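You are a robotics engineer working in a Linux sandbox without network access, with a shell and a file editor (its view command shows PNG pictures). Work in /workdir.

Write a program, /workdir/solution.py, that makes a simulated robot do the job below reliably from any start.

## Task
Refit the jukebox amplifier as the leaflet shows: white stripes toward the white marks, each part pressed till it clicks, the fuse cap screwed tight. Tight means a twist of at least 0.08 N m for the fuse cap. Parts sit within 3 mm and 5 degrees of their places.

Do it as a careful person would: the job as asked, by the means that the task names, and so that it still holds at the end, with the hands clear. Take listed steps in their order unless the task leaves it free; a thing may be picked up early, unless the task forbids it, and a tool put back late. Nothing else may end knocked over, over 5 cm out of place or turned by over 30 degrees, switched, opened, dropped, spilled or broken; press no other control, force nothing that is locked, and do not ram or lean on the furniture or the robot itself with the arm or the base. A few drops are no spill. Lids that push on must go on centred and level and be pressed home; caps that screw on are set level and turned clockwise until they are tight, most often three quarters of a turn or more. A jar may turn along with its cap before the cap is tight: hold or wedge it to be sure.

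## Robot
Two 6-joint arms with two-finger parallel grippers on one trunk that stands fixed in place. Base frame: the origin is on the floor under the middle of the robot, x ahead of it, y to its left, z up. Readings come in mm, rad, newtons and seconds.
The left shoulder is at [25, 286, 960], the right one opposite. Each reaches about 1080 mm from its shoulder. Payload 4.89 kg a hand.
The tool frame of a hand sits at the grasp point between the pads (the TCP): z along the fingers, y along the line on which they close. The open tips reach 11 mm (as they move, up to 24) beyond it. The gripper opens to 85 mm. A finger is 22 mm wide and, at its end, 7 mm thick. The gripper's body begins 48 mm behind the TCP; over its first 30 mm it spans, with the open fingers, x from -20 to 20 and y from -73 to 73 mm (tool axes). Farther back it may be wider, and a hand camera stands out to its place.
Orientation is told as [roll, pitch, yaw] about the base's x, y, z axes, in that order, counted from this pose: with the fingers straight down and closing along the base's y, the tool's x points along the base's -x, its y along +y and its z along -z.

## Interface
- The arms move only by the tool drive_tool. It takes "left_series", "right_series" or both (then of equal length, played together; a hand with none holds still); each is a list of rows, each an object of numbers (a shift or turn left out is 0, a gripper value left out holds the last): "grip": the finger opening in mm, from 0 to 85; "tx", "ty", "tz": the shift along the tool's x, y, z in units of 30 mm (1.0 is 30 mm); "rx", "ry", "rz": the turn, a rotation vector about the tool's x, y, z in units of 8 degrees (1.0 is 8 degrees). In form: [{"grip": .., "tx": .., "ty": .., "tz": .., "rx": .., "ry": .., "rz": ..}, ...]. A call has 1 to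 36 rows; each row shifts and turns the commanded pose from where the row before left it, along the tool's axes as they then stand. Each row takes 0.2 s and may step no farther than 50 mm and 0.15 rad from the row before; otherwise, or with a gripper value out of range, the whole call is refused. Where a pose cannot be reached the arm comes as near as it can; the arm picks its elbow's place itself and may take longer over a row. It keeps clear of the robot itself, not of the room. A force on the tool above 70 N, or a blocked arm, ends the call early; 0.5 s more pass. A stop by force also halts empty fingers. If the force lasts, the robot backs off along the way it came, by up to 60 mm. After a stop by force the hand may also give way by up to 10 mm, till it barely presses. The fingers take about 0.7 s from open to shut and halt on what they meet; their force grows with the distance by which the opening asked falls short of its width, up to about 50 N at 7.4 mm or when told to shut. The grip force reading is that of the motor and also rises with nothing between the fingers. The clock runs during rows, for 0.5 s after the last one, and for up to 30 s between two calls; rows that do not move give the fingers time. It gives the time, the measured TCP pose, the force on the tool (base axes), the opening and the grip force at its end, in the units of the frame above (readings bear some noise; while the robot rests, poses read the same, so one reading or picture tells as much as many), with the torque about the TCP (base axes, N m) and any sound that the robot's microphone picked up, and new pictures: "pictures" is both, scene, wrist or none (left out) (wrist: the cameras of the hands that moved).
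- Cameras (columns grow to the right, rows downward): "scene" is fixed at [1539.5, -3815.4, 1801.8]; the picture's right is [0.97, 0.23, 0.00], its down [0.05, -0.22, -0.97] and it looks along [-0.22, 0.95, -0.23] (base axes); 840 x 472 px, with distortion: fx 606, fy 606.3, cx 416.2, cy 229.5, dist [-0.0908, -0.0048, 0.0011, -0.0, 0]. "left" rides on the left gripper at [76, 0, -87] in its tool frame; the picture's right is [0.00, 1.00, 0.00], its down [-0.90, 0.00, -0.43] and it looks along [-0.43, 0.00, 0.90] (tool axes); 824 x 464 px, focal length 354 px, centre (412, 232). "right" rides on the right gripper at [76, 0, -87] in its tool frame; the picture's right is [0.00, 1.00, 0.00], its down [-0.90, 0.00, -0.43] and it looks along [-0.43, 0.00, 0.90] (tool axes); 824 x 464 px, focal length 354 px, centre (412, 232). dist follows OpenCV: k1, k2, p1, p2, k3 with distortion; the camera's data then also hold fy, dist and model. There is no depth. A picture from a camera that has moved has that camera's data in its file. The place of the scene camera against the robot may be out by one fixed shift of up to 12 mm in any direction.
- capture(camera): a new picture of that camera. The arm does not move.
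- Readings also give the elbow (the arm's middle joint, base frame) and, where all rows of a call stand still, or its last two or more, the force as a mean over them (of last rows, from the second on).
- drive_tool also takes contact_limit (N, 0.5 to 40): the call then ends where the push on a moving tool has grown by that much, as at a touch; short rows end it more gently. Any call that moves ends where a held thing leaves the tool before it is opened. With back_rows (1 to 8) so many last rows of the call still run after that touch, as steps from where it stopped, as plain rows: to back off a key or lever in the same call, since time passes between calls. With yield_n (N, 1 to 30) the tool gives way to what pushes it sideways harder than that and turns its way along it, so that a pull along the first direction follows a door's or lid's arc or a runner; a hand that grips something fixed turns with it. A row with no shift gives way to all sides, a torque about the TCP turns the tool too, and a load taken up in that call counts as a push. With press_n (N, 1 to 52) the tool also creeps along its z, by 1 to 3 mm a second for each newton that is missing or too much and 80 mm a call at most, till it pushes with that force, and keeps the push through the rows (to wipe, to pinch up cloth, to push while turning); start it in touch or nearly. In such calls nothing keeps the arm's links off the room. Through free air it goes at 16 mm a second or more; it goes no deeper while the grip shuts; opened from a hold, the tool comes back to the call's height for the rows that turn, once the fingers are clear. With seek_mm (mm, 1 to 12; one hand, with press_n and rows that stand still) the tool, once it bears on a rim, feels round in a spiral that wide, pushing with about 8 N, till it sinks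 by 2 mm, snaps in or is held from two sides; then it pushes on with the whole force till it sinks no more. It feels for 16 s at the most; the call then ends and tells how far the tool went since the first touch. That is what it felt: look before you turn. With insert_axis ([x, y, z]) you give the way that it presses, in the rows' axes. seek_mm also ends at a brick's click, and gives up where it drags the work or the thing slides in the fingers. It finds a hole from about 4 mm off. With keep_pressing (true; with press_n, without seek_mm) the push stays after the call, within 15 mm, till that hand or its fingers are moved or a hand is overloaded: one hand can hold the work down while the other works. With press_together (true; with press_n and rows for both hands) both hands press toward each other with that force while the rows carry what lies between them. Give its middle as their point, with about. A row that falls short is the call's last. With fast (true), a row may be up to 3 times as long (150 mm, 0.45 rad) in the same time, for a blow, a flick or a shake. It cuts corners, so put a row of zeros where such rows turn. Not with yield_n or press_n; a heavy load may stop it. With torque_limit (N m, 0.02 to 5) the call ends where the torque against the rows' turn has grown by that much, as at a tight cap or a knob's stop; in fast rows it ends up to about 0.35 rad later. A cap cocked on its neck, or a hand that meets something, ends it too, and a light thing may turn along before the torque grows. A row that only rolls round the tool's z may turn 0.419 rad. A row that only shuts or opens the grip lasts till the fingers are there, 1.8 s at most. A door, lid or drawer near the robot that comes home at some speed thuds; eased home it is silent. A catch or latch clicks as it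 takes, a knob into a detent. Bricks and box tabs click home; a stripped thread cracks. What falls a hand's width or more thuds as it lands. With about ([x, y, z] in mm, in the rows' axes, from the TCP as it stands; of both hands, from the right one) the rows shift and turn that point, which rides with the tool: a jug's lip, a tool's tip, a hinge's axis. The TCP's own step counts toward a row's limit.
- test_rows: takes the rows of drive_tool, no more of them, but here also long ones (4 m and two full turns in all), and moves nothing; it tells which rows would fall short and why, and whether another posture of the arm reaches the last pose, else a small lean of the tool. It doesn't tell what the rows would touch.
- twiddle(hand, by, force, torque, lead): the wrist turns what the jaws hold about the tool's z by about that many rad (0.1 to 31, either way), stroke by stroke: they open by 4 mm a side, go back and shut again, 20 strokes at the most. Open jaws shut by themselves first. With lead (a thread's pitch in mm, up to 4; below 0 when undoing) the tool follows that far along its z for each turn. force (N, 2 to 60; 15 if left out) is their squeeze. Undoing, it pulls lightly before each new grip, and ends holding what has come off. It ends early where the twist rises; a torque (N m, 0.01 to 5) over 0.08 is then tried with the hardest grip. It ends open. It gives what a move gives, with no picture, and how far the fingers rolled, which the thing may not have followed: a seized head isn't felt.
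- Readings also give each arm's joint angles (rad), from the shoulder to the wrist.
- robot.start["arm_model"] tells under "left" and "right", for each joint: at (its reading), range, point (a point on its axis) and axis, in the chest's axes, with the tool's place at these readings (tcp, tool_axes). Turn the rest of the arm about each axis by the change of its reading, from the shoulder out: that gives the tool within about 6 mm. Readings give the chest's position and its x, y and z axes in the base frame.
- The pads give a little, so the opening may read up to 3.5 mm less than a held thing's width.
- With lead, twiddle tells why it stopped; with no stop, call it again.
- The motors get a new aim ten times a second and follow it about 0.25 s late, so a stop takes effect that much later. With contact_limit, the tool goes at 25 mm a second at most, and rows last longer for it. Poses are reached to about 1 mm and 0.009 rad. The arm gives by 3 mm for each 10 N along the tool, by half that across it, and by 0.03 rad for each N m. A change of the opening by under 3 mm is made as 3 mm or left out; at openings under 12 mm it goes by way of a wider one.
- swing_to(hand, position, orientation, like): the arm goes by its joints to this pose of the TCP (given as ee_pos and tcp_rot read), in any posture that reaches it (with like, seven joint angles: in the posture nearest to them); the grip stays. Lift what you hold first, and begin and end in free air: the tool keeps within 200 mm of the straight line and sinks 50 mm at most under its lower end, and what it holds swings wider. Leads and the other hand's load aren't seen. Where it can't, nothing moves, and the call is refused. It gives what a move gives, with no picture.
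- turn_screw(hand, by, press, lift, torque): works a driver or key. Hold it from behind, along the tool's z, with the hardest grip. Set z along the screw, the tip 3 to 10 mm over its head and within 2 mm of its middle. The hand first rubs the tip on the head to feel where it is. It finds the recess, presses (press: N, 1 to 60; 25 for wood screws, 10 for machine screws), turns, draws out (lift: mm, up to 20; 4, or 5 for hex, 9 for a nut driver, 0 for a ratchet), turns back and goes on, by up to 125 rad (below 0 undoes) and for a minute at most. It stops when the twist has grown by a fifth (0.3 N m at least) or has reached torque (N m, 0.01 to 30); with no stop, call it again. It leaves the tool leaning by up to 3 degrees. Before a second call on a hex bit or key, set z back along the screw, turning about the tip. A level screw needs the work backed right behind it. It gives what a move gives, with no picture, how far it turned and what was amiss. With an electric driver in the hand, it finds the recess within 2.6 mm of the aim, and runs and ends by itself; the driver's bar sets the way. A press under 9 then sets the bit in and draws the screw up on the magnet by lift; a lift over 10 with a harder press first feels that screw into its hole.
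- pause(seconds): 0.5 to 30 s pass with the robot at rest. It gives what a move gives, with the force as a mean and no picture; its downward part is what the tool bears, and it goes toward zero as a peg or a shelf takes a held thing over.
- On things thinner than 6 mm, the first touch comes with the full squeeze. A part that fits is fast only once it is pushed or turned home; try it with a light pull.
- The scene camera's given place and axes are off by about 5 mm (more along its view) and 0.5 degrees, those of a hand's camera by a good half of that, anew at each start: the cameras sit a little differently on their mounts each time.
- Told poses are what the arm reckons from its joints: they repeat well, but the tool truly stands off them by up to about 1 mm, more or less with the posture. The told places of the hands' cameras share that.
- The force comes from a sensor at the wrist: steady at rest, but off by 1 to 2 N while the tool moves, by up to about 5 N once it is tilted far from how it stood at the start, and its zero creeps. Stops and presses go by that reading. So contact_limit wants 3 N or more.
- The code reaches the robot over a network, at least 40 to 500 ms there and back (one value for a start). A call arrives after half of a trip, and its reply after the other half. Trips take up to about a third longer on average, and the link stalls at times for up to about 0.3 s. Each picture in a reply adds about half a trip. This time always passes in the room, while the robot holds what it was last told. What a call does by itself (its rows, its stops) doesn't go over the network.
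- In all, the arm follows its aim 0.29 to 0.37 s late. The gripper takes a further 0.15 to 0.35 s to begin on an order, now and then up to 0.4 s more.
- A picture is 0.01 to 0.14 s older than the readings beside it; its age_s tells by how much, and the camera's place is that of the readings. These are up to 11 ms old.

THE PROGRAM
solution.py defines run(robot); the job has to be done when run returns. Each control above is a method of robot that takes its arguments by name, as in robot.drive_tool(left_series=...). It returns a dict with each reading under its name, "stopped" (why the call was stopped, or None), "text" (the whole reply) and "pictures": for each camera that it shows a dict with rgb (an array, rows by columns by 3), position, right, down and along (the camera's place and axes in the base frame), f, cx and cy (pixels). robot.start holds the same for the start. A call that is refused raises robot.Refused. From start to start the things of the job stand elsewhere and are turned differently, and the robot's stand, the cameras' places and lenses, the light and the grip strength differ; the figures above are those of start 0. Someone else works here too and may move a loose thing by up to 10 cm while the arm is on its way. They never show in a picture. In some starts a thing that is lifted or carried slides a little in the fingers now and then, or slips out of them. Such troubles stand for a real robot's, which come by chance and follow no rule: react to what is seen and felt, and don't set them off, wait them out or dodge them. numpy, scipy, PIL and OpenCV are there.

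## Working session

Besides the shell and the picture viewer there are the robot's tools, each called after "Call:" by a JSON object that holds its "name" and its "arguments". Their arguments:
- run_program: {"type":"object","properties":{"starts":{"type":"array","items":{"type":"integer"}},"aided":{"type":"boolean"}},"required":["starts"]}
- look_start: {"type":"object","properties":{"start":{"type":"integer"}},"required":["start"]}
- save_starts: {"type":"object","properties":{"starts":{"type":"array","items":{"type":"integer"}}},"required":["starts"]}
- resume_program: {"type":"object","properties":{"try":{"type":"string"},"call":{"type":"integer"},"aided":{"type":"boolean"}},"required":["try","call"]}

Start 0 reads:
clock: 0.0
left_ee_pos: [538.4, 156.5, 1021.4]
left_tcp_rot: [0.0, -0.001, 0.0]
left_force: [0.0, 0.0, 0.0]
left_torque: [0.0, 0.0, 0.0]
left_width: 85.2
left_grasp_force: 0.1
left_joint angles: [0.255, 0.131, 0.0, 1.747, 1.878, 1.571, 0.255]
left_elbow: [112.1, 399.0, 1381.1]
right_ee_pos: [539.8, -310.7, 1000.5]
right_tcp_rot: [0.0, 0.0, 0.0]
right_force: [0.0, 0.0, 0.0]
right_torque: [0.0, 0.0, 0.0]
right_width: 85.2
right_grasp_force: 0.1
right_joint angles: [-0.052, 0.019, 0.0, 1.923, 1.943, 1.571, -0.051]
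right_elbow: [69.1, -413.1, 1384.8]
chest position: [0.1, 0.0, 960.1]
chest axes: [[1.0, 0.0, 0.0], [0.0, 1.0, 0.0], [0.0, 0.0, 1.0]]
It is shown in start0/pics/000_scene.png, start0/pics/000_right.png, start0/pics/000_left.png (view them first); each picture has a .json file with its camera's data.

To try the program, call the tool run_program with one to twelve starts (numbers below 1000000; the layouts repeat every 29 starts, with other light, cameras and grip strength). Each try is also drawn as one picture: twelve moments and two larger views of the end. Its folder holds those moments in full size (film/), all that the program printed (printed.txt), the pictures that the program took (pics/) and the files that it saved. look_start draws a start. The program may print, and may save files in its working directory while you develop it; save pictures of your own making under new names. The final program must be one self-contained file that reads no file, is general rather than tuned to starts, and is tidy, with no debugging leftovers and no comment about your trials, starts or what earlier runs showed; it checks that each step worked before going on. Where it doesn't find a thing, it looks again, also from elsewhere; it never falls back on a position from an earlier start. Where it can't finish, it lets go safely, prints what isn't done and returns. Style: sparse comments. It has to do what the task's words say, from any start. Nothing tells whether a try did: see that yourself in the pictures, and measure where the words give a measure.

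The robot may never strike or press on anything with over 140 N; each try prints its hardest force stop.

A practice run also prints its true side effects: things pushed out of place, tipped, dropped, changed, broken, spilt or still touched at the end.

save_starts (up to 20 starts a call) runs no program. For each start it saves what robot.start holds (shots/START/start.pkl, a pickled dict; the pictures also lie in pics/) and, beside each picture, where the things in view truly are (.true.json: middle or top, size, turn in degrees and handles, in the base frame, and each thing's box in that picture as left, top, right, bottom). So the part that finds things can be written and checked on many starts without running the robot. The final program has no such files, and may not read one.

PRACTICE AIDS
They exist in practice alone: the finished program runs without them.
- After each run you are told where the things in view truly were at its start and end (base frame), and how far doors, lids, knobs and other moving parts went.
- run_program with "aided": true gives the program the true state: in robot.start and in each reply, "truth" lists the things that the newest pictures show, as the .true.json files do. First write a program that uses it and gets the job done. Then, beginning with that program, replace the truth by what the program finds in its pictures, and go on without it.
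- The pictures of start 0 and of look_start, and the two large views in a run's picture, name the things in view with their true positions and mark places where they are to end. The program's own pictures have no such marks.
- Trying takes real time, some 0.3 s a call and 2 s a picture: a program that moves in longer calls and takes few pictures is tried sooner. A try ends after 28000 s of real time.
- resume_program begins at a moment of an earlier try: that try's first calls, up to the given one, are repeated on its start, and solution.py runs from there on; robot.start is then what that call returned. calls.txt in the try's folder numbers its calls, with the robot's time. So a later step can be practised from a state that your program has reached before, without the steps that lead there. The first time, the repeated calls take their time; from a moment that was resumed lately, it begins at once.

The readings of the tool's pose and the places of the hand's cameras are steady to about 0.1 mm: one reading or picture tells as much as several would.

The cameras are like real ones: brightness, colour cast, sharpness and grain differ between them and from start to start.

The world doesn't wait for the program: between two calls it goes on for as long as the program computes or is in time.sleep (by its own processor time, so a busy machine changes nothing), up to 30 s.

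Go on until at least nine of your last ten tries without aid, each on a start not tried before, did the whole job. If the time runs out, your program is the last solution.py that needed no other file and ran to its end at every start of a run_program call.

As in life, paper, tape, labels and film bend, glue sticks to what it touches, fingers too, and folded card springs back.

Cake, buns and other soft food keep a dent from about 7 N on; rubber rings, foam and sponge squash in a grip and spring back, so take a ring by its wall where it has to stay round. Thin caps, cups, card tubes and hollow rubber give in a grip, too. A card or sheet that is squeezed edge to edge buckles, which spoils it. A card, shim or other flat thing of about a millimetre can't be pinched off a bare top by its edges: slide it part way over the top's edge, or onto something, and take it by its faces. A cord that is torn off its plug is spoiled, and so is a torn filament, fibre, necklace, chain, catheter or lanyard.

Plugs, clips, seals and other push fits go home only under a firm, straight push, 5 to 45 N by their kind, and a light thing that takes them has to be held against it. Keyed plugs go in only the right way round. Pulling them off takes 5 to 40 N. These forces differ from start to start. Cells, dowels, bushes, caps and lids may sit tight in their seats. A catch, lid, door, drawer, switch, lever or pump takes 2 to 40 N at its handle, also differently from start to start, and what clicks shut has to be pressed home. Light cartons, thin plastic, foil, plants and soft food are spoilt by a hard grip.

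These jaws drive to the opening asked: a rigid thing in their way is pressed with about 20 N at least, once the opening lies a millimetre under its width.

```bash
cd /workdir; ls -laR . | head -50; cat start0/pics/*.json; nproc; free -g; python3 -c "import cv2, numpy, scipy; print(cv2.__version__, numpy.__version__, scipy.__version__)"; pip list 2>/dev/null
```

```text
.:
total 16
drwxr-xr-x  4 agent agent 4096 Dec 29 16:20 .
drwxr-xr-x 22 root  root  4096 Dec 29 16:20 ..
drwxr-xr-x  2 agent agent 4096 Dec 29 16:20 pics
drwxr-xr-x  3 agent agent 4096 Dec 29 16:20 start0

./pics:
total 8
drwxr-xr-x 2 agent agent 4096 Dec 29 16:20 .
drwxr-xr-x 4 agent agent 4096 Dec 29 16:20 ..

./start0:
total 12
drwxr-xr-x 3 agent agent 4096 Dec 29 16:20 .
drwxr-xr-x 4 agent agent 4096 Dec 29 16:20 ..
drwxr-xr-x 2 agent agent 4096 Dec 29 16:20 pics

./start0/pics:
total 1696
drwxr-xr-x 2 agent agent   4096 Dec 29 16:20 .
drwxr-xr-x 3 agent agent   4096 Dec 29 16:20 ..
-rw-r--r-- 1 agent agent    195 Jan  1  1970 000_left.json
-rw-r--r-- 1 agent agent 555611 Jan  1  1970 000_left.png
-rw-r--r-- 1 agent agent    196 Jan  1  1970 000_right.json
-rw-r--r-- 1 agent agent 589878 Jan  1  1970 000_right.png
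-rw-r--r-- 1 agent agent    274 Jan  1  1970 000_scene.json
-rw-r--r-- 1 agent agent 562721 Jan  1  1970 000_scene.png
{"position": [461.8, 156.9, 1107.4], "right": [0.0007, 1.0, -0.0003], "down": [0.9021, -0.0005, 0.4316], "along": [0.4316, -0.0006, -0.9021], "f": 353.5, "cx": 412.0, "cy": 232.0, "age_s": 0.039}{"position": [462.8, -311.2, 1087.5], "right": [0.0008, 1.0, -0.0004], "down": [0.9027, -0.0005, 0.4303], "along": [0.4303, -0.0007, -0.9027], "f": 353.5, "cx": 412.0, "cy": 232.0, "age_s": 0.028}{"position": [1539.5, -3815.4, 1801.8], "right": [0.9733, 0.2296, 0.0], "down": [0.0528, -0.224, -0.9732], "along": [-0.2234, 0.9472, -0.2301], "f": 606.0, "cx": 416.2, "cy": 229.5, "fy": 606.3, "dist": [-0.0908, -0.0048, 0.0011, -0.0, 0], "model": "radial", "age_s": 0.102}2
               total        used        free      shared  buff/cache   available
Mem:               3           0           3           0           0           3
Swap:              0           0           0
4.12.0 2.3.5 1.16.1
```

View /workdir/start0/pics/000_scene.png

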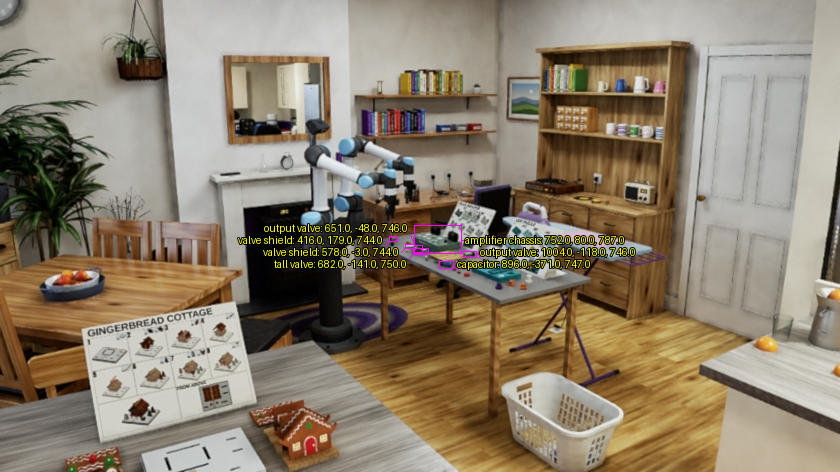

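View /workdir/start0/pics/000_right.png

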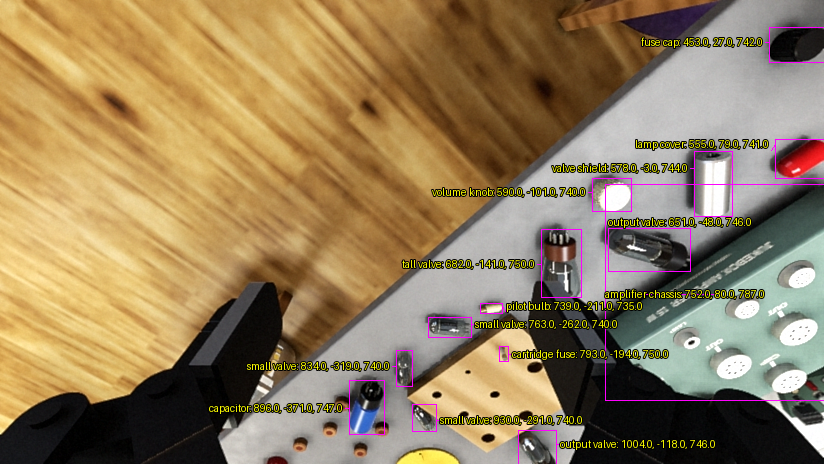

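View /workdir/start0/pics/000_left.png

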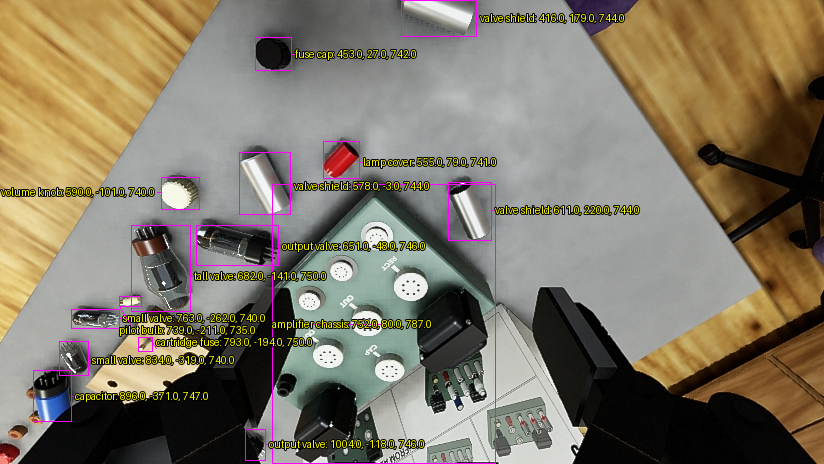

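Call:
{"name": "save_starts", "arguments": {"starts": [0,1,2,3,4,5,6,7,8,9,10,11,12,13,14,15,16,17,18,19]}}

```text
shots/0: start.pkl, pics/000_scene.true.json, pics/000_right.true.json, pics/000_left.true.json
shots/1: start.pkl, pics/000_scene.true.json, pics/000_right.true.json, pics/000_left.true.json
shots/2: start.pkl, pics/000_scene.true.json, pics/000_right.true.json, pics/000_left.true.json
shots/3: start.pkl, pics/000_scene.true.json, pics/000_right.true.json, pics/000_left.true.json
shots/4: start.pkl, pics/000_scene.true.json, pics/000_right.true.json, pics/000_left.true.json
shots/5: start.pkl, pics/000_scene.true.json, pics/000_right.true.json, pics/000_left.true.json
shots/6: start.pkl, pics/000_scene.true.json, pics/000_right.true.json, pics/000_left.true.json
shots/7: start.pkl, pics/000_scene.true.json, pics/000_right.true.json, pics/000_left.true.json
shots/8: start.pkl, pics/000_scene.true.json, pics/000_right.true.json, pics/000_left.true.json
shots/9: start.pkl, pics/000_scene.true.json, pics/000_right.true.json, pics/000_left.true.json
shots/10: start.pkl, pics/000_scene.true.json, pics/000_right.true.json, pics/000_left.true.json
shots/11: start.pkl, pics/000_scene.true.json, pics/000_right.true.json, pics/000_left.true.json
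shots/12: start.pkl, pics/000_scene.true.json, pics/000_right.true.json, pics/000_left.true.json
shots/13: start.pkl, pics/000_scene.true.json, pics/000_right.true.json, pics/000_left.true.json
shots/14: start.pkl, pics/000_scene.true.json, pics/000_right.true.json, pics/000_left.true.json
shots/15: start.pkl, pics/000_scene.true.json, pics/000_right.true.json, pics/000_left.true.json
shots/16: start.pkl, pics/000_scene.true.json, pics/000_right.true.json, pics/000_left.true.json
shots/17: start.pkl, pics/000_scene.true.json, pics/000_right.true.json, pics/000_left.true.json
shots/18: start.pkl, pics/000_scene.true.json, pics/000_right.true.json, pics/000_left.true.json
shots/19: start.pkl, pics/000_scene.true.json, pics/000_right.true.json, pics/000_left.true.json
```

Call:
{"name": "look_start", "arguments": {"start": 1}}

```text
clock: 0.0
left_ee_pos: [641.6, 156.1, 1005.5]
left_tcp_rot: [0.0, 0.0, 0.0]
left_force: [0.0, 0.0, 0.0]
left_torque: [0.0, 0.0, 0.0]
left_width: 85.0
left_grasp_force: 0.0
left_joint angles: [0.215, 0.356, 0.0, 1.501, 1.859, 1.571, 0.215]
left_elbow: [203.2, 382.1, 1358.0]
right_ee_pos: [500.4, -253.1, 1046.5]
right_tcp_rot: [-0.002, 0.002, -0.003]
right_force: [0.0, 0.0, 0.0]
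right_torque: [0.0, 0.0, 0.0]
right_width: 85.0
right_grasp_force: 0.1
right_joint angles: [0.075, -0.066, 0.0, 1.881, 1.813, 1.573, 0.079]
right_elbow: [32.0, -415.1, 1384.1]
chest position: [0.2, -0.0, 960.1]
chest axes: [[1.0, 0.0, 0.0], [0.0, 1.0, 0.0], [0.0, 0.0, 1.0]]
head pan, tilt: [-0.152, 0.881]
pictures: runs/002_start1/pics/000_scene.png, runs/002_start1/pics/000_right.png, runs/002_start1/pics/000_left.png
```

Call:
{"name": "save_starts", "arguments": {"starts": [20,21,22,23,24,25,26,27,28]}}

```text
shots/20: start.pkl, pics/000_scene.true.json, pics/000_right.true.json, pics/000_left.true.json
shots/21: start.pkl, pics/000_scene.true.json, pics/000_right.true.json, pics/000_left.true.json
shots/22: start.pkl, pics/000_scene.true.json, pics/000_right.true.json, pics/000_left.true.json
shots/23: start.pkl, pics/000_scene.true.json, pics/000_right.true.json, pics/000_left.true.json
shots/24: start.pkl, pics/000_scene.true.json, pics/000_right.true.json, pics/000_left.true.json
shots/25: start.pkl, pics/000_scene.true.json, pics/000_right.true.json, pics/000_left.true.json
shots/26: start.pkl, pics/000_scene.true.json, pics/000_right.true.json, pics/000_left.true.json
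shots/27: start.pkl, pics/000_scene.true.json, pics/000_right.true.json, pics/000_left.true.json
shots/28: start.pkl, pics/000_scene.true.json, pics/000_right.true.json, pics/000_left.true.json
```

```bash
cd /workdir; ls shots/0 shots/0/pics; for f in shots/0/pics/*.true.json; do echo $f; cat $f; echo; done; python3 -c "
import pickle
d=pickle.load(open('shots/0/start.pkl','rb'))
for k,v in d.items():
    if k!='pictures': print(k, ':', v)
    else: print({c:{kk:(vv if kk!='rgb' else vv.shape) for kk,vv in p.items()} for c,p in v.items()})
"
```

```text
shots/0:
pics
start.pkl

shots/0/pics:
000_left.json
000_left.png
000_left.true.json
000_right.json
000_right.png
000_right.true.json
000_scene.json
000_scene.png
000_scene.true.json
shots/0/pics/000_left.true.json
{"time_s": 0.0, "things": [{"name": "amplifier chassis", "centre": [752.0, 80.0, 787.0], "size": [300.0, 190.0, 114.0], "yaw": -45.0, "tilt": 0, "foot_top_z": [730.0, 844.0], "box": [272, 184, 495, 463]}, {"name": "cartridge fuse", "centre": [793.0, -194.0, 750.0], "size": [6.0, 6.0, 32.0], "yaw": -45.0, "tilt": 0, "foot_top_z": [734.0, 766.0], "box": [138, 337, 152, 351]}, {"name": "small valve", "centre": [834.0, -319.0, 740.0], "size": [21.0, 21.0, 52.0], "yaw": 178.0, "tilt": 90, "foot_top_z": [730.0, 751.0], "box": [59, 341, 88, 375]}, {"name": "valve shield", "centre": [416.0, 179.0, 744.0], "size": [28.0, 27.0, 60.0], "yaw": -18.0, "tilt": 90, "foot_top_z": [730.0, 757.0], "box": [401, 0, 476, 36]}, {"name": "small valve", "centre": [763.0, -262.0, 740.0], "size": [21.0, 21.0, 52.0], "yaw": 83.0, "tilt": 90, "foot_top_z": [730.0, 751.0], "box": [71, 309, 119, 328]}, {"name": "valve shield", "centre": [611.0, 220.0, 744.0], "size": [28.0, 27.0, 60.0], "yaw": 115.0, "tilt": 90, "foot_top_z": [730.0, 757.0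], "box": [448, 182, 491, 240]}, {"name": "small valve", "centre": [930.0, -291.0, 740.0], "size": [21.0, 21.0, 52.0], "yaw": -65.0, "tilt": 90, "foot_top_z": [728.0, 752.0]}, {"name": "valve shield", "centre": [578.0, -3.0, 744.0], "size": [28.0, 27.0, 60.0], "yaw": -72.0, "tilt": 90, "foot_top_z": [730.0, 757.0], "box": [239, 152, 290, 214]}, {"name": "capacitor", "centre": [896.0, -371.0, 747.0], "size": [34.0, 34.0, 78.0], "yaw": 72.0, "tilt": 90, "foot_top_z": [730.0, 764.0], "box": [33, 370, 71, 421]}, {"name": "tall valve", "centre": [682.0, -141.0, 750.0], "size": [42.0, 42.0, 106.0], "yaw": 121.0, "tilt": 85, "foot_top_z": [720.0, 780.0], "box": [131, 225, 190, 311]}, {"name": "output valve", "centre": [1004.0, -118.0, 746.0], "size": [33.0, 32.0, 88.0], "yaw": -57.0, "tilt": 91, "foot_top_z": [729.0, 763.0], "box": [245, 429, 265, 460]}, {"name": "output valve", "centre": [651.0, -48.0, 746.0], "size": [33.0, 32.0, 88.0], "yaw": -17.0, "tilt": 91, "foot_top_z": [729.0, 763.0], "box": [196, 225, 278, 265]}, {"name": "fuse cap", "centre": [453.0, 27.0, 742.0], "size": [25.0, 25.0, 25.0], "yaw": 22.0, "tilt": 0, "foot_top_z": [730.0, 755.0], "box": [255, 37, 291, 70]}, {"name": "pilot bulb", "centre": [739.0, -211.0, 735.0], "size": [10.0, 10.0, 26.0], "yaw": -77.0, "tilt": 90, "foot_top_z": [730.0, 740.0], "box": [119, 296, 141, 306]}, {"name": "lamp cover", "centre": [555.0, 79.0, 741.0], "size": [22.0, 22.0, 37.0], "yaw": -46.0, "tilt": 90, "foot_top_z": [730.0, 752.0], "box": [323, 141, 359, 178]}, {"name": "volume knob", "centre": [590.0, -101.0, 740.0], "size": [30.0, 30.0, 20.0], "yaw": -2.0, "tilt": 0, "foot_top_z": [730.0, 750.0], "box": [161, 177, 199, 209]}]}
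shots/0/pics/000_right.true.json
{"time_s": 0.0, "things": [{"name": "amplifier chassis", "centre": [752.0, 80.0, 787.0], "size": [300.0, 190.0, 114.0], "yaw": -45.0, "tilt": 0, "foot_top_z": [730.0, 844.0], "box": [605, 184, 824, 400]}, {"name": "cartridge fuse", "centre": [793.0, -194.0, 750.0], "size": [6.0, 6.0, 32.0], "yaw": -45.0, "tilt": 0, "foot_top_z": [734.0, 766.0], "box": [499, 346, 508, 361]}, {"name": "small valve", "centre": [834.0, -319.0, 740.0], "size": [21.0, 21.0, 52.0], "yaw": 178.0, "tilt": 90, "foot_top_z": [730.0, 751.0], "box": [396, 350, 412, 386]}, {"name": "valve shield", "centre": [416.0, 179.0, 744.0], "size": [28.0, 27.0, 60.0], "yaw": -18.0, "tilt": 90, "foot_top_z": [730.0, 757.0]}, {"name": "small valve", "centre": [763.0, -262.0, 740.0], "size": [21.0, 21.0, 52.0], "yaw": 83.0, "tilt": 90, "foot_top_z": [730.0, 751.0], "box": [428, 317, 471, 337]}, {"name": "valve shield", "centre": [611.0, 220.0, 744.0], "size": [28.0, 27.0, 60.0], "yaw": 115.0, "tilt": 90, "foot_top_z": [730.0, 757.0]}, {"name": "small valve", "centre": [930.0, -291.0, 740.0], "size": [21.0, 21.0, 52.0], "yaw": -65.0, "tilt": 90, "foot_top_z": [728.0, 752.0], "box": [412, 404, 436, 431]}, {"name": "valve shield", "centre": [578.0, -3.0, 744.0], "size": [28.0, 27.0, 60.0], "yaw": -72.0, "tilt": 90, "foot_top_z": [730.0, 757.0], "box": [694, 151, 732, 216]}, {"name": "capacitor", "centre": [896.0, -371.0, 747.0], "size": [34.0, 34.0, 78.0], "yaw": 72.0, "tilt": 90, "foot_top_z": [730.0, 764.0], "box": [349, 380, 384, 434]}, {"name": "tall valve", "centre": [682.0, -141.0, 750.0], "size": [42.0, 42.0, 106.0], "yaw": 121.0, "tilt": 85, "foot_top_z": [720.0, 780.0], "box": [541, 229, 581, 297]}, {"name": "output valve", "centre": [1004.0, -118.0, 746.0], "size": [33.0, 32.0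, 88.0], "yaw": -57.0, "tilt": 91, "foot_top_z": [729.0, 763.0], "box": [518, 430, 556, 464]}, {"name": "output valve", "centre": [651.0, -48.0, 746.0], "size": [33.0, 32.0, 88.0], "yaw": -17.0, "tilt": 91, "foot_top_z": [729.0, 763.0], "box": [608, 228, 690, 271]}, {"name": "fuse cap", "centre": [453.0, 27.0, 742.0], "size": [25.0, 25.0, 25.0], "yaw": 22.0, "tilt": 0, "foot_top_z": [730.0, 755.0], "box": [769, 27, 824, 62]}, {"name": "pilot bulb", "centre": [739.0, -211.0, 735.0], "size": [10.0, 10.0, 26.0], "yaw": -77.0, "tilt": 90, "foot_top_z": [730.0, 740.0], "box": [480, 303, 502, 313]}, {"name": "lamp cover", "centre": [555.0, 79.0, 741.0], "size": [22.0, 22.0, 37.0], "yaw": -46.0, "tilt": 90, "foot_top_z": [730.0, 752.0], "box": [775, 139, 824, 178]}, {"name": "volume knob", "centre": [590.0, -101.0, 740.0], "size": [30.0, 30.0, 20.0], "yaw": -2.0, "tilt": 0, "foot_top_z": [730.0, 750.0], "box": [592, 178, 631, 211]}]}
shots/0/pics/000_scene.true.json
{"time_s": 0.0, "things": [{"name": "amplifier chassis", "centre": [752.0, 80.0, 787.0], "size": [300.0, 190.0, 114.0], "yaw": -45.0, "tilt": 0, "foot_top_z": [730.0, 844.0], "box": [414, 225, 461, 253]}, {"name": "cartridge fuse", "centre": [793.0, -194.0, 750.0], "size": [6.0, 6.0, 32.0], "yaw": -45.0, "tilt": 0, "foot_top_z": [734.0, 766.0]}, {"name": "small valve", "centre": [834.0, -319.0, 740.0], "size": [21.0, 21.0, 52.0], "yaw": 178.0, "tilt": 90, "foot_top_z": [730.0, 751.0]}, {"name": "valve shield", "centre": [416.0, 179.0, 744.0], "size": [28.0, 27.0, 60.0], "yaw": -18.0, "tilt": 90, "foot_top_z": [730.0, 757.0], "box": [389, 236, 397, 241]}, {"name": "small valve", "centre": [763.0, -262.0, 740.0], "size": [21.0, 21.0, 52.0], "yaw": 83.0, "tilt": 90, "foot_top_z": [730.0, 751.0]}, {"name": "valve shield",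 "centre": [611.0, 220.0, 744.0], "size": [28.0, 27.0, 60.0], "yaw": 115.0, "tilt": 90, "foot_top_z": [730.0, 757.0]}, {"name": "small valve", "centre": [930.0, -291.0, 740.0], "size": [21.0, 21.0, 52.0], "yaw": -65.0, "tilt": 90, "foot_top_z": [728.0, 752.0]}, {"name": "valve shield", "centre": [578.0, -3.0, 744.0], "size": [28.0, 27.0, 60.0], "yaw": -72.0, "tilt": 90, "foot_top_z": [730.0, 757.0], "box": [405, 244, 414, 248]}, {"name": "capacitor", "centre": [896.0, -371.0, 747.0], "size": [34.0, 34.0, 78.0], "yaw": 72.0, "tilt": 90, "foot_top_z": [730.0, 764.0], "box": [439, 261, 453, 268]}, {"name": "tall valve", "centre": [682.0, -141.0, 750.0], "size": [42.0, 42.0, 106.0], "yaw": 121.0, "tilt": 85, "foot_top_z": [720.0, 780.0], "box": [413, 248, 428, 254]}, {"name": "output valve", "centre": [1004.0, -118.0, 746.0], "size": [33.0, 32.0, 88.0], "yaw": -57.0, "tilt": 91, "foot_top_z": [729.0, 763.0], "box": [463, 251, 476, 257]}, {"name": "output valve", "centre": [651.0, -48.0, 746.0], "size": [33.0, 32.0, 88.0], "yaw": -17.0, "tilt": 91, "foot_top_z": [729.0, 763.0], "box": [414, 245, 422, 252]}, {"name": "fuse cap", "centre": [453.0, 27.0, 742.0], "size": [25.0, 25.0, 25.0], "yaw": 22.0, "tilt": 0, "foot_top_z": [730.0, 755.0]}, {"name": "pilot bulb", "centre": [739.0, -211.0, 735.0], "size": [10.0, 10.0, 26.0], "yaw": -77.0, "tilt": 90, "foot_top_z": [730.0, 740.0]}, {"name": "lamp cover", "centre": [555.0, 79.0, 741.0], "size": [22.0, 22.0, 37.0], "yaw": -46.0, "tilt": 90, "foot_top_z": [730.0, 752.0]}, {"name": "volume knob", "centre": [590.0, -101.0, 740.0], "size": [30.0, 30.0, 20.0], "yaw": -2.0, "tilt": 0, "foot_top_z": [730.0, 750.0]}]}
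stopped : None
text : clock: 0.0
left_ee_pos: [538.4, 156.5, 1021.4]
left_tcp_rot: [0.0, -0.001, 0.0]
left_force: [0.0, 0.0, 0.0]
left_torque: [0.0, 0.0, 0.0]
left_width: 85.2
left_grasp_force: 0.1
left_joint angles: [0.255, 0.131, 0.0, 1.747, 1.878, 1.571, 0.255]
left_elbow: [112.1, 399.0, 1381.1]
right_ee_pos: [539.8, -310.7, 1000.5]
right_tcp_rot: [0.0, 0.0, 0.0]
right_force: [0.0, 0.0, 0.0]
right_torque: [0.0, 0.0, 0.0]
right_width: 85.2
right_grasp_force: 0.1
right_joint angles: [-0.052, 0.019, 0.0, 1.923, 1.943, 1.571, -0.051]
right_elbow: [69.1, -413.1, 1384.8]
chest position: [0.1, 0.0, 960.1]
chest axes: [[1.0, 0.0, 0.0], [0.0, 1.0, 0.0], [0.0, 0.0, 1.0]]
clock : 0.0
left_ee_pos : [538.4, 156.5, 1021.4]
left_tcp_rot : [0.0, -0.001, 0.0]
left_force : [0.0, 0.0, 0.0]
left_torque : [0.0, 0.0, 0.0]
left_width : 85.2
left_grasp_force : 0.1
left_joint angles : [0.255, 0.131, 0.0, 1.747, 1.878, 1.571, 0.255]
left_elbow : [112.1, 399.0, 1381.1]
right_ee_pos : [539.8, -310.7, 1000.5]
right_tcp_rot : [0.0, 0.0, 0.0]
right_force : [0.0, 0.0, 0.0]
right_torque : [0.0, 0.0, 0.0]
right_width : 85.2
right_grasp_force : 0.1
right_joint angles : [-0.052, 0.019, 0.0, 1.923, 1.943, 1.571, -0.051]
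right_elbow : [69.1, -413.1, 1384.8]
chest position : [0.1, 0.0, 960.1]
chest axes : [[1.0, 0.0, 0.0], [0.0, 1.0, 0.0], [0.0, 0.0, 1.0]]
{'scene': {'position': array([ 1539.5, -3815.4,  1801.8]), 'right': array([0.9733, 0.2296, 0.    ]), 'down': array([ 0.0528, -0.224 , -0.9732]), 'along': array([-0.2234,  0.9472, -0.2301]), 'f': 606.0, 'cx': 416.2, 'cy': 229.5, 'fy': 606.3, 'dist': array([-0.0908, -0.0048,  0.0011, -0.    ,  0.    ]), 'model': 'radial', 'age_s': 0.102, 'rgb': (472, 840, 3)}, 'right': {'position': array([ 462.8, -311.2, 1087.5]), 'right': array([ 8.e-04,  1.e+00, -4.e-04]), 'down': array([ 9.027e-01, -5.000e-04,  4.303e-01]), 'along': array([ 4.303e-01, -7.000e-04, -9.027e-01]), 'f': 353.5, 'cx': 412.0, 'cy': 232.0, 'age_s': 0.028, 'rgb': (464, 824, 3)}, 'left': {'position': array([ 461.8,  156.9, 1107.4]), 'right': array([ 7.e-04,  1.e+00, -3.e-04]), 'down': array([ 9.021e-01, -5.000e-04,  4.316e-01]), 'along': array([ 4.316e-01, -6.000e-04, -9.021e-01]), 'f': 353.5, 'cx': 412.0, 'cy': 232.0, 'age_s': 0.039, 'rgb': (464, 824, 3)}}
arm_model : {'left': {'at': [0.25569, 0.1309, 0.0, 1.7462, 1.87815, 1.57062, 0.25534], 'range': [[-2.96706, 2.96706], [-1.65806, 1.95477], [0.0, 0.0], [0.03491, 2.86234], [-1.15192, 4.76475], [-2.96706, 2.96706], [-3.05433, 3.05433]], 'point': [[60.0, 420.0, 0.0], [25.1, 286.5, 0.0], [25.1, 286.5, 0.0], [111.9, 399.2, 421.4], [473.5, 304.7, 303.1], [441.4, 181.8, 303.1], [538.2, 156.5, 203.2]], 'axis': [[0.0, 0.0, -1.0], [0.2529, 0.9675, 0.0], [0.0, 0.0, 0.0], [0.2529, 0.9675, 0.0], [-0.2529, -0.9675, 0.0], [0.9675, -0.2529, 0.0009], [-0.0009, 0.0003, 1.0]], 'slides': [False, False, False, False, False, False, False], 'tcp': [538.3, 156.4, 61.2], 'tool_axes': [[-1.0, 0.0004, -0.0009], [0.0004, 1.0, -0.0003], [0.0009, -0.0003,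 -1.0]]}, 'right': {'at': [-0.05166, 0.01972, 0.0, 1.92283, 1.9422, 1.57149, -0.05114], 'range': [[-2.96706, 2.96706], [-1.65806, 1.95477], [0.0, 0.0], [0.03491, 2.86234], [-1.15192, 4.76475], [-2.96706, 2.96706], [-3.05433, 3.05433]], 'point': [[60.0, -420.0, 0.0], [67.1, -282.2, 0.0], [67.1, -282.2, 0.0], [68.8, -413.4, 424.9], [433.5, -432.3, 282.5], [440.0, -305.5, 282.5], [539.9, -310.7, 182.5]], 'axis': [[0.0, 0.0, 1.0], [0.0516, 0.9987, 0.0], [0.0, 0.0, 0.0], [0.0516, 0.9987, 0.0], [-0.0516, -0.9987, 0.0], [-0.9987, 0.0516, 0.0004], [-0.0005, -0.0007, -1.0]], 'slides': [False, False, False, False, False, False, False], 'tcp': [539.8, -310.8, 40.4], 'tool_axes': [[-1.0, 0.0005, 0.0005], [0.0005, 1.0, -0.0007], [-0.0005, -0.0007, -1.0]]}}
```

View /workdir/runs/002_start1/pics/000_left.png

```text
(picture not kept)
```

View /workdir/runs/002_start1/pics/000_scene.png

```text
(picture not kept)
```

```bash
cd /workdir; mkdir -p view; cat > sheet.py <<'E'
import pickle, numpy as np, cv2, json
from PIL import Image
for cam in ['scene','left','right']:
  for part,rng in enumerate([range(0,15),range(15,29)]):
    ims=[]
    for s in rng:
        d=pickle.load(open(f'shots/{s}/start.pkl','rb'))
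        im=d['pictures'][cam]['rgb']
        im=cv2.resize(im,(640,360),interpolation=cv2.INTER_AREA).copy()
        cv2.putText(im,str(s),(5,25),0,0.9,(255,255,0),2)
        ims.append(im)
    while len(ims)<15: ims.append(np.zeros_like(ims[0]))
    Image.fromarray(np.vstack([np.hstack(ims[i*3:i*3+3]) for i in range(5)])).save(f'view/{cam}{part}.png')
for s in range(29):
    d=pickle.load(open(f'shots/{s}/start.pkl','rb'))
    t=json.load(open(f'shots/{s}/pics/000_scene.true.json'))['things']
    ch=[x for x in t if 'chassis' in x['name']]
    p=d['pictures']
    print(s,len(t),ch[0]['centre'] if ch else None,ch[0]['yaw'] if ch else None,ch[0]['foot_top_z'] if ch else None,'L',d['left_ee_pos'],'R',d['right_ee_pos'],d['chest position'],p['scene']['position'],p['scene']['f'],p['left']['f'],p['right']['f'],p['left']['rgb'].shape,p['left'].get('dist'))
E
python3 sheet.py
```

```text
0 16 [752.0, 80.0, 787.0] -45.0 [730.0, 844.0] L [538.4, 156.5, 1021.4] R [539.8, -310.7, 1000.5] [0.1, 0.0, 960.1] [ 1539.5 -3815.4  1801.8] 606.0 353.5 353.5 (464, 824, 3) None
1 16 [748.0, -22.0, 787.0] -42.0 [730.0, 844.0] L [641.6, 156.1, 1005.5] R [500.4, -253.1, 1046.5] [0.2, -0.0, 960.1] [-6.0000e-01 -1.3000e+01  1.4894e+03] 444.6 353.5 353.5 (464, 824, 3) None
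2 15 [764.0, 165.0, 787.0] -44.0 [730.0, 844.0] L [520.2, 208.9, 1076.5] R [506.4, -241.2, 1092.6] [-0.0, 0.4, 960.1] [ 1959.8 -2907.8  1762.1] 606.0 353.5 353.5 (464, 824, 3) None
3 16 [742.0, 171.0, 787.0] -41.0 [730.0, 844.0] L [575.6, 410.8, 1000.4] R [530.1, -182.0, 1065.2] [-0.0, -0.1, 960.0] [ 1896.1 -2839.9  1941.6] 606.0 353.5 353.5 (464, 824, 3) None
4 16 [750.0, 117.0, 787.0] 133.0 [730.0, 844.0] L [553.5, 306.9, 1013.1] R [539.7, -267.3, 1085.5] [-0.0, 0.2, 960.2] [ 2517.2 -5472.5  1981.1] 545.6 353.5 353.5 (464, 824, 3) None
5 16 [789.0, 77.0, 787.0] 140.0 [730.0, 844.0] L [534.6, 169.2, 1023.9] R [519.3, -211.0, 1098.7] [0.1, -0.0, 960.0] [   1.6    1.5 1491. ] 453.6 353.5 353.5 (464, 824, 3) None
6 16 [794.0, 131.0, 787.0] -46.0 [730.0, 844.0] L [560.1, 291.7, 1041.1] R [583.8, -209.8, 1087.4] [0.2, 0.2, 960.2] [ 1621.5 -3628.9  1694. ] 606.0 353.5 353.5 (464, 824, 3) None
7 16 [724.0, -18.0, 787.0] -45.0 [730.0, 844.0] L [549.5, 111.3, 1081.0] R [667.6, -441.1, 1066.1] [0.0, -0.2, 960.0] [ 1858.8 -3034.1  1811.2] 606.0 353.5 353.5 (464, 824, 3) None
8 16 [717.0, 83.0, 787.0] -49.0 [730.0, 844.0] L [517.6, 215.3, 1102.7] R [664.0, -379.1, 1035.3] [-0.1, 0.1, 960.1] [  -3.6  -10.8 1485.3] 416.7 353.5 353.5 (464, 824, 3) None
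9 16 [706.0, 16.0, 787.0] -44.0 [730.0, 844.0] L [539.8, 150.7, 1006.7] R [581.3, -314.7, 1068.3] [-0.1, 0.1, 960.1] [  637.1 -4767.5  2132.8] 417.3 353.5 353.5 (464, 824, 3) None
10 16 [751.0, 38.0, 787.0] -49.0 [730.0, 844.0] L [541.3, 145.8, 1068.7] R [527.9, -289.9, 1065.3] [-0.1, 0.0, 960.1] [ 1842.3 -3226.1  1737.4] 606.0 353.5 353.5 (464, 824, 3) None
11 16 [647.0, -441.0, 787.0] -92.0 [730.0, 844.0] L [468.3, -68.5, 1094.1] R [454.6, -504.9, 1052.9] [0.0, 0.0, 960.1] [ -760.2 -3442.2  1915. ] 606.0 353.5 353.5 (464, 824, 3) None
12 16 [745.0, 94.0, 787.0] -46.0 [730.0, 844.0] L [611.0, 273.5, 1095.5] R [522.5, -202.0, 1007.9] [0.1, 0.2, 960.0] [ 1605.2 -3561.3  1993.2] 606.0 353.5 353.5 (464, 824, 3) None
13 15 [722.0, 200.0, 787.0] -47.0 [730.0, 844.0] L [587.4, 310.0, 1003.1] R [554.3, -84.7, 1099.1] [0.1, 0.0, 960.0] [ 1813.  -3185.4  1776.9] 606.0 353.5 353.5 (464, 824, 3) None
14 16 [741.0, 76.0, 787.0] -45.0 [730.0, 844.0] L [518.9, 210.5, 1082.9] R [611.1, -275.2, 1040.4] [-0.0, -0.2, 960.1] [ 2296.6 -4821.3  2234.4] 505.5 353.5 353.5 (464, 824, 3) None
15 16 [663.0, 137.0, 787.0] 133.0 [730.0, 844.0] L [543.1, 137.8, 1086.4] R [652.7, -414.0, 1040.1] [-0.1, 0.1, 960.0] [ 1741.5 -3978.1  2319.8] 606.0 353.5 353.5 (464, 824, 3) None
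16 16 [743.0, 103.0, 787.0] -41.0 [730.0, 844.0] L [583.2, 332.2, 1107.4] R [672.6, -213.7, 1008.5] [-0.3, 0.0, 960.0] [ 2657.9 -5406.6  2191.5] 565.0 353.5 353.5 (464, 824, 3) None
17 16 [759.0, 104.0, 787.0] -47.0 [730.0, 844.0] L [570.0, 305.0, 1019.4] R [569.7, -204.3, 1102.4] [-0.1, -0.1, 959.9] [ 1.0000e-01 -4.0000e+00  1.4891e+03] 424.0 353.5 353.5 (464, 824, 3) None
18 16 [767.0, 149.0, 787.0] -44.0 [730.0, 844.0] L [681.0, 412.1, 1039.8] R [646.1, -254.3, 1099.4] [-0.0, 0.1, 959.9] [   1.9   12.2 1492.7] 419.6 353.5 353.5 (464, 824, 3) None
19 16 [808.0, -23.0, 787.0] -48.0 [730.0, 844.0] L [546.3, 124.8, 1022.2] R [654.7, -370.8, 1000.7] [0.0, -0.2, 959.9] [ 1761.5 -3220.   2230.6] 606.0 353.5 353.5 (464, 824, 3) None
20 16 [707.0, -457.0, 787.0] -95.0 [730.0, 844.0] L [556.3, -69.5, 1054.9] R [396.2, -459.6, 1056.6] [-0.1, 0.2, 960.0] [-2861.5 -4314.1  1733.4] 606.0 353.5 353.5 (464, 824, 3) None
21 16 [766.0, 104.0, 787.0] -48.0 [730.0, 844.0] L [578.1, 229.2, 1037.2] R [649.8, -253.2, 1084.5] [-0.0, 0.0, 960.1] [ 1514.8 -3804.6  2022.7] 606.0 353.5 353.5 (464, 824, 3) None
22 16 [750.0, 162.0, 787.0] -47.0 [730.0, 844.0] L [601.9, 375.7, 1043.8] R [548.6, -118.1, 1057.2] [-0.0, 0.0, 960.0] [ 1.6000e+00 -1.0000e+00  1.4911e+03] 444.7 353.5 353.5 (464, 824, 3) None
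23 16 [762.0, 157.0, 787.0] -49.0 [730.0, 844.0] L [677.2, 369.3, 1077.8] R [533.6, -171.9, 1098.8] [0.0, -0.0, 959.8] [ 1594.5 -3602.4  1879.5] 606.0 353.5 353.5 (464, 824, 3) None
24 16 [747.0, 159.0, 787.0] 136.0 [730.0, 844.0] L [474.6, 372.4, 1108.3] R [537.1, -162.4, 1024.9] [-0.1, -0.1, 960.0] [ 1666.6 -3457.2  2117.8] 606.0 353.5 353.5 (464, 824, 3) None
25 16 [705.0, 27.0, 787.0] -43.0 [730.0, 844.0] L [614.7, 191.5, 1074.9] R [538.5, -297.1, 1050.5] [-0.1, 0.0, 960.0] [ 1848.7 -3732.3  2182.4] 606.0 353.5 353.5 (464, 824, 3) None
26 16 [745.0, 162.0, 787.0] -48.0 [730.0, 844.0] L [530.2, 277.8, 1002.4] R [606.4, -244.1, 1062.4] [0.0, -0.0, 959.9] [ 1607.9 -3570.5  1689.4] 606.0 353.5 353.5 (464, 824, 3) None
27 16 [717.0, 1.0, 787.0] -44.0 [730.0, 844.0] L [646.7, 207.5, 1046.2] R [597.4, -281.6, 1101.3] [0.0, -0.0, 960.1] [ 1661.9 -4245.9  2055.5] 606.0 353.5 353.5 (464, 824, 3) None
28 16 [775.0, 86.0, 787.0] -50.0 [730.0, 844.0] L [657.8, 268.0, 1012.5] R [596.7, -295.5, 1006.5] [0.1, -0.2, 960.1] [ 1852.2 -2714.3  2098.6] 606.0 353.5 353.5 (464, 824, 3) None
```

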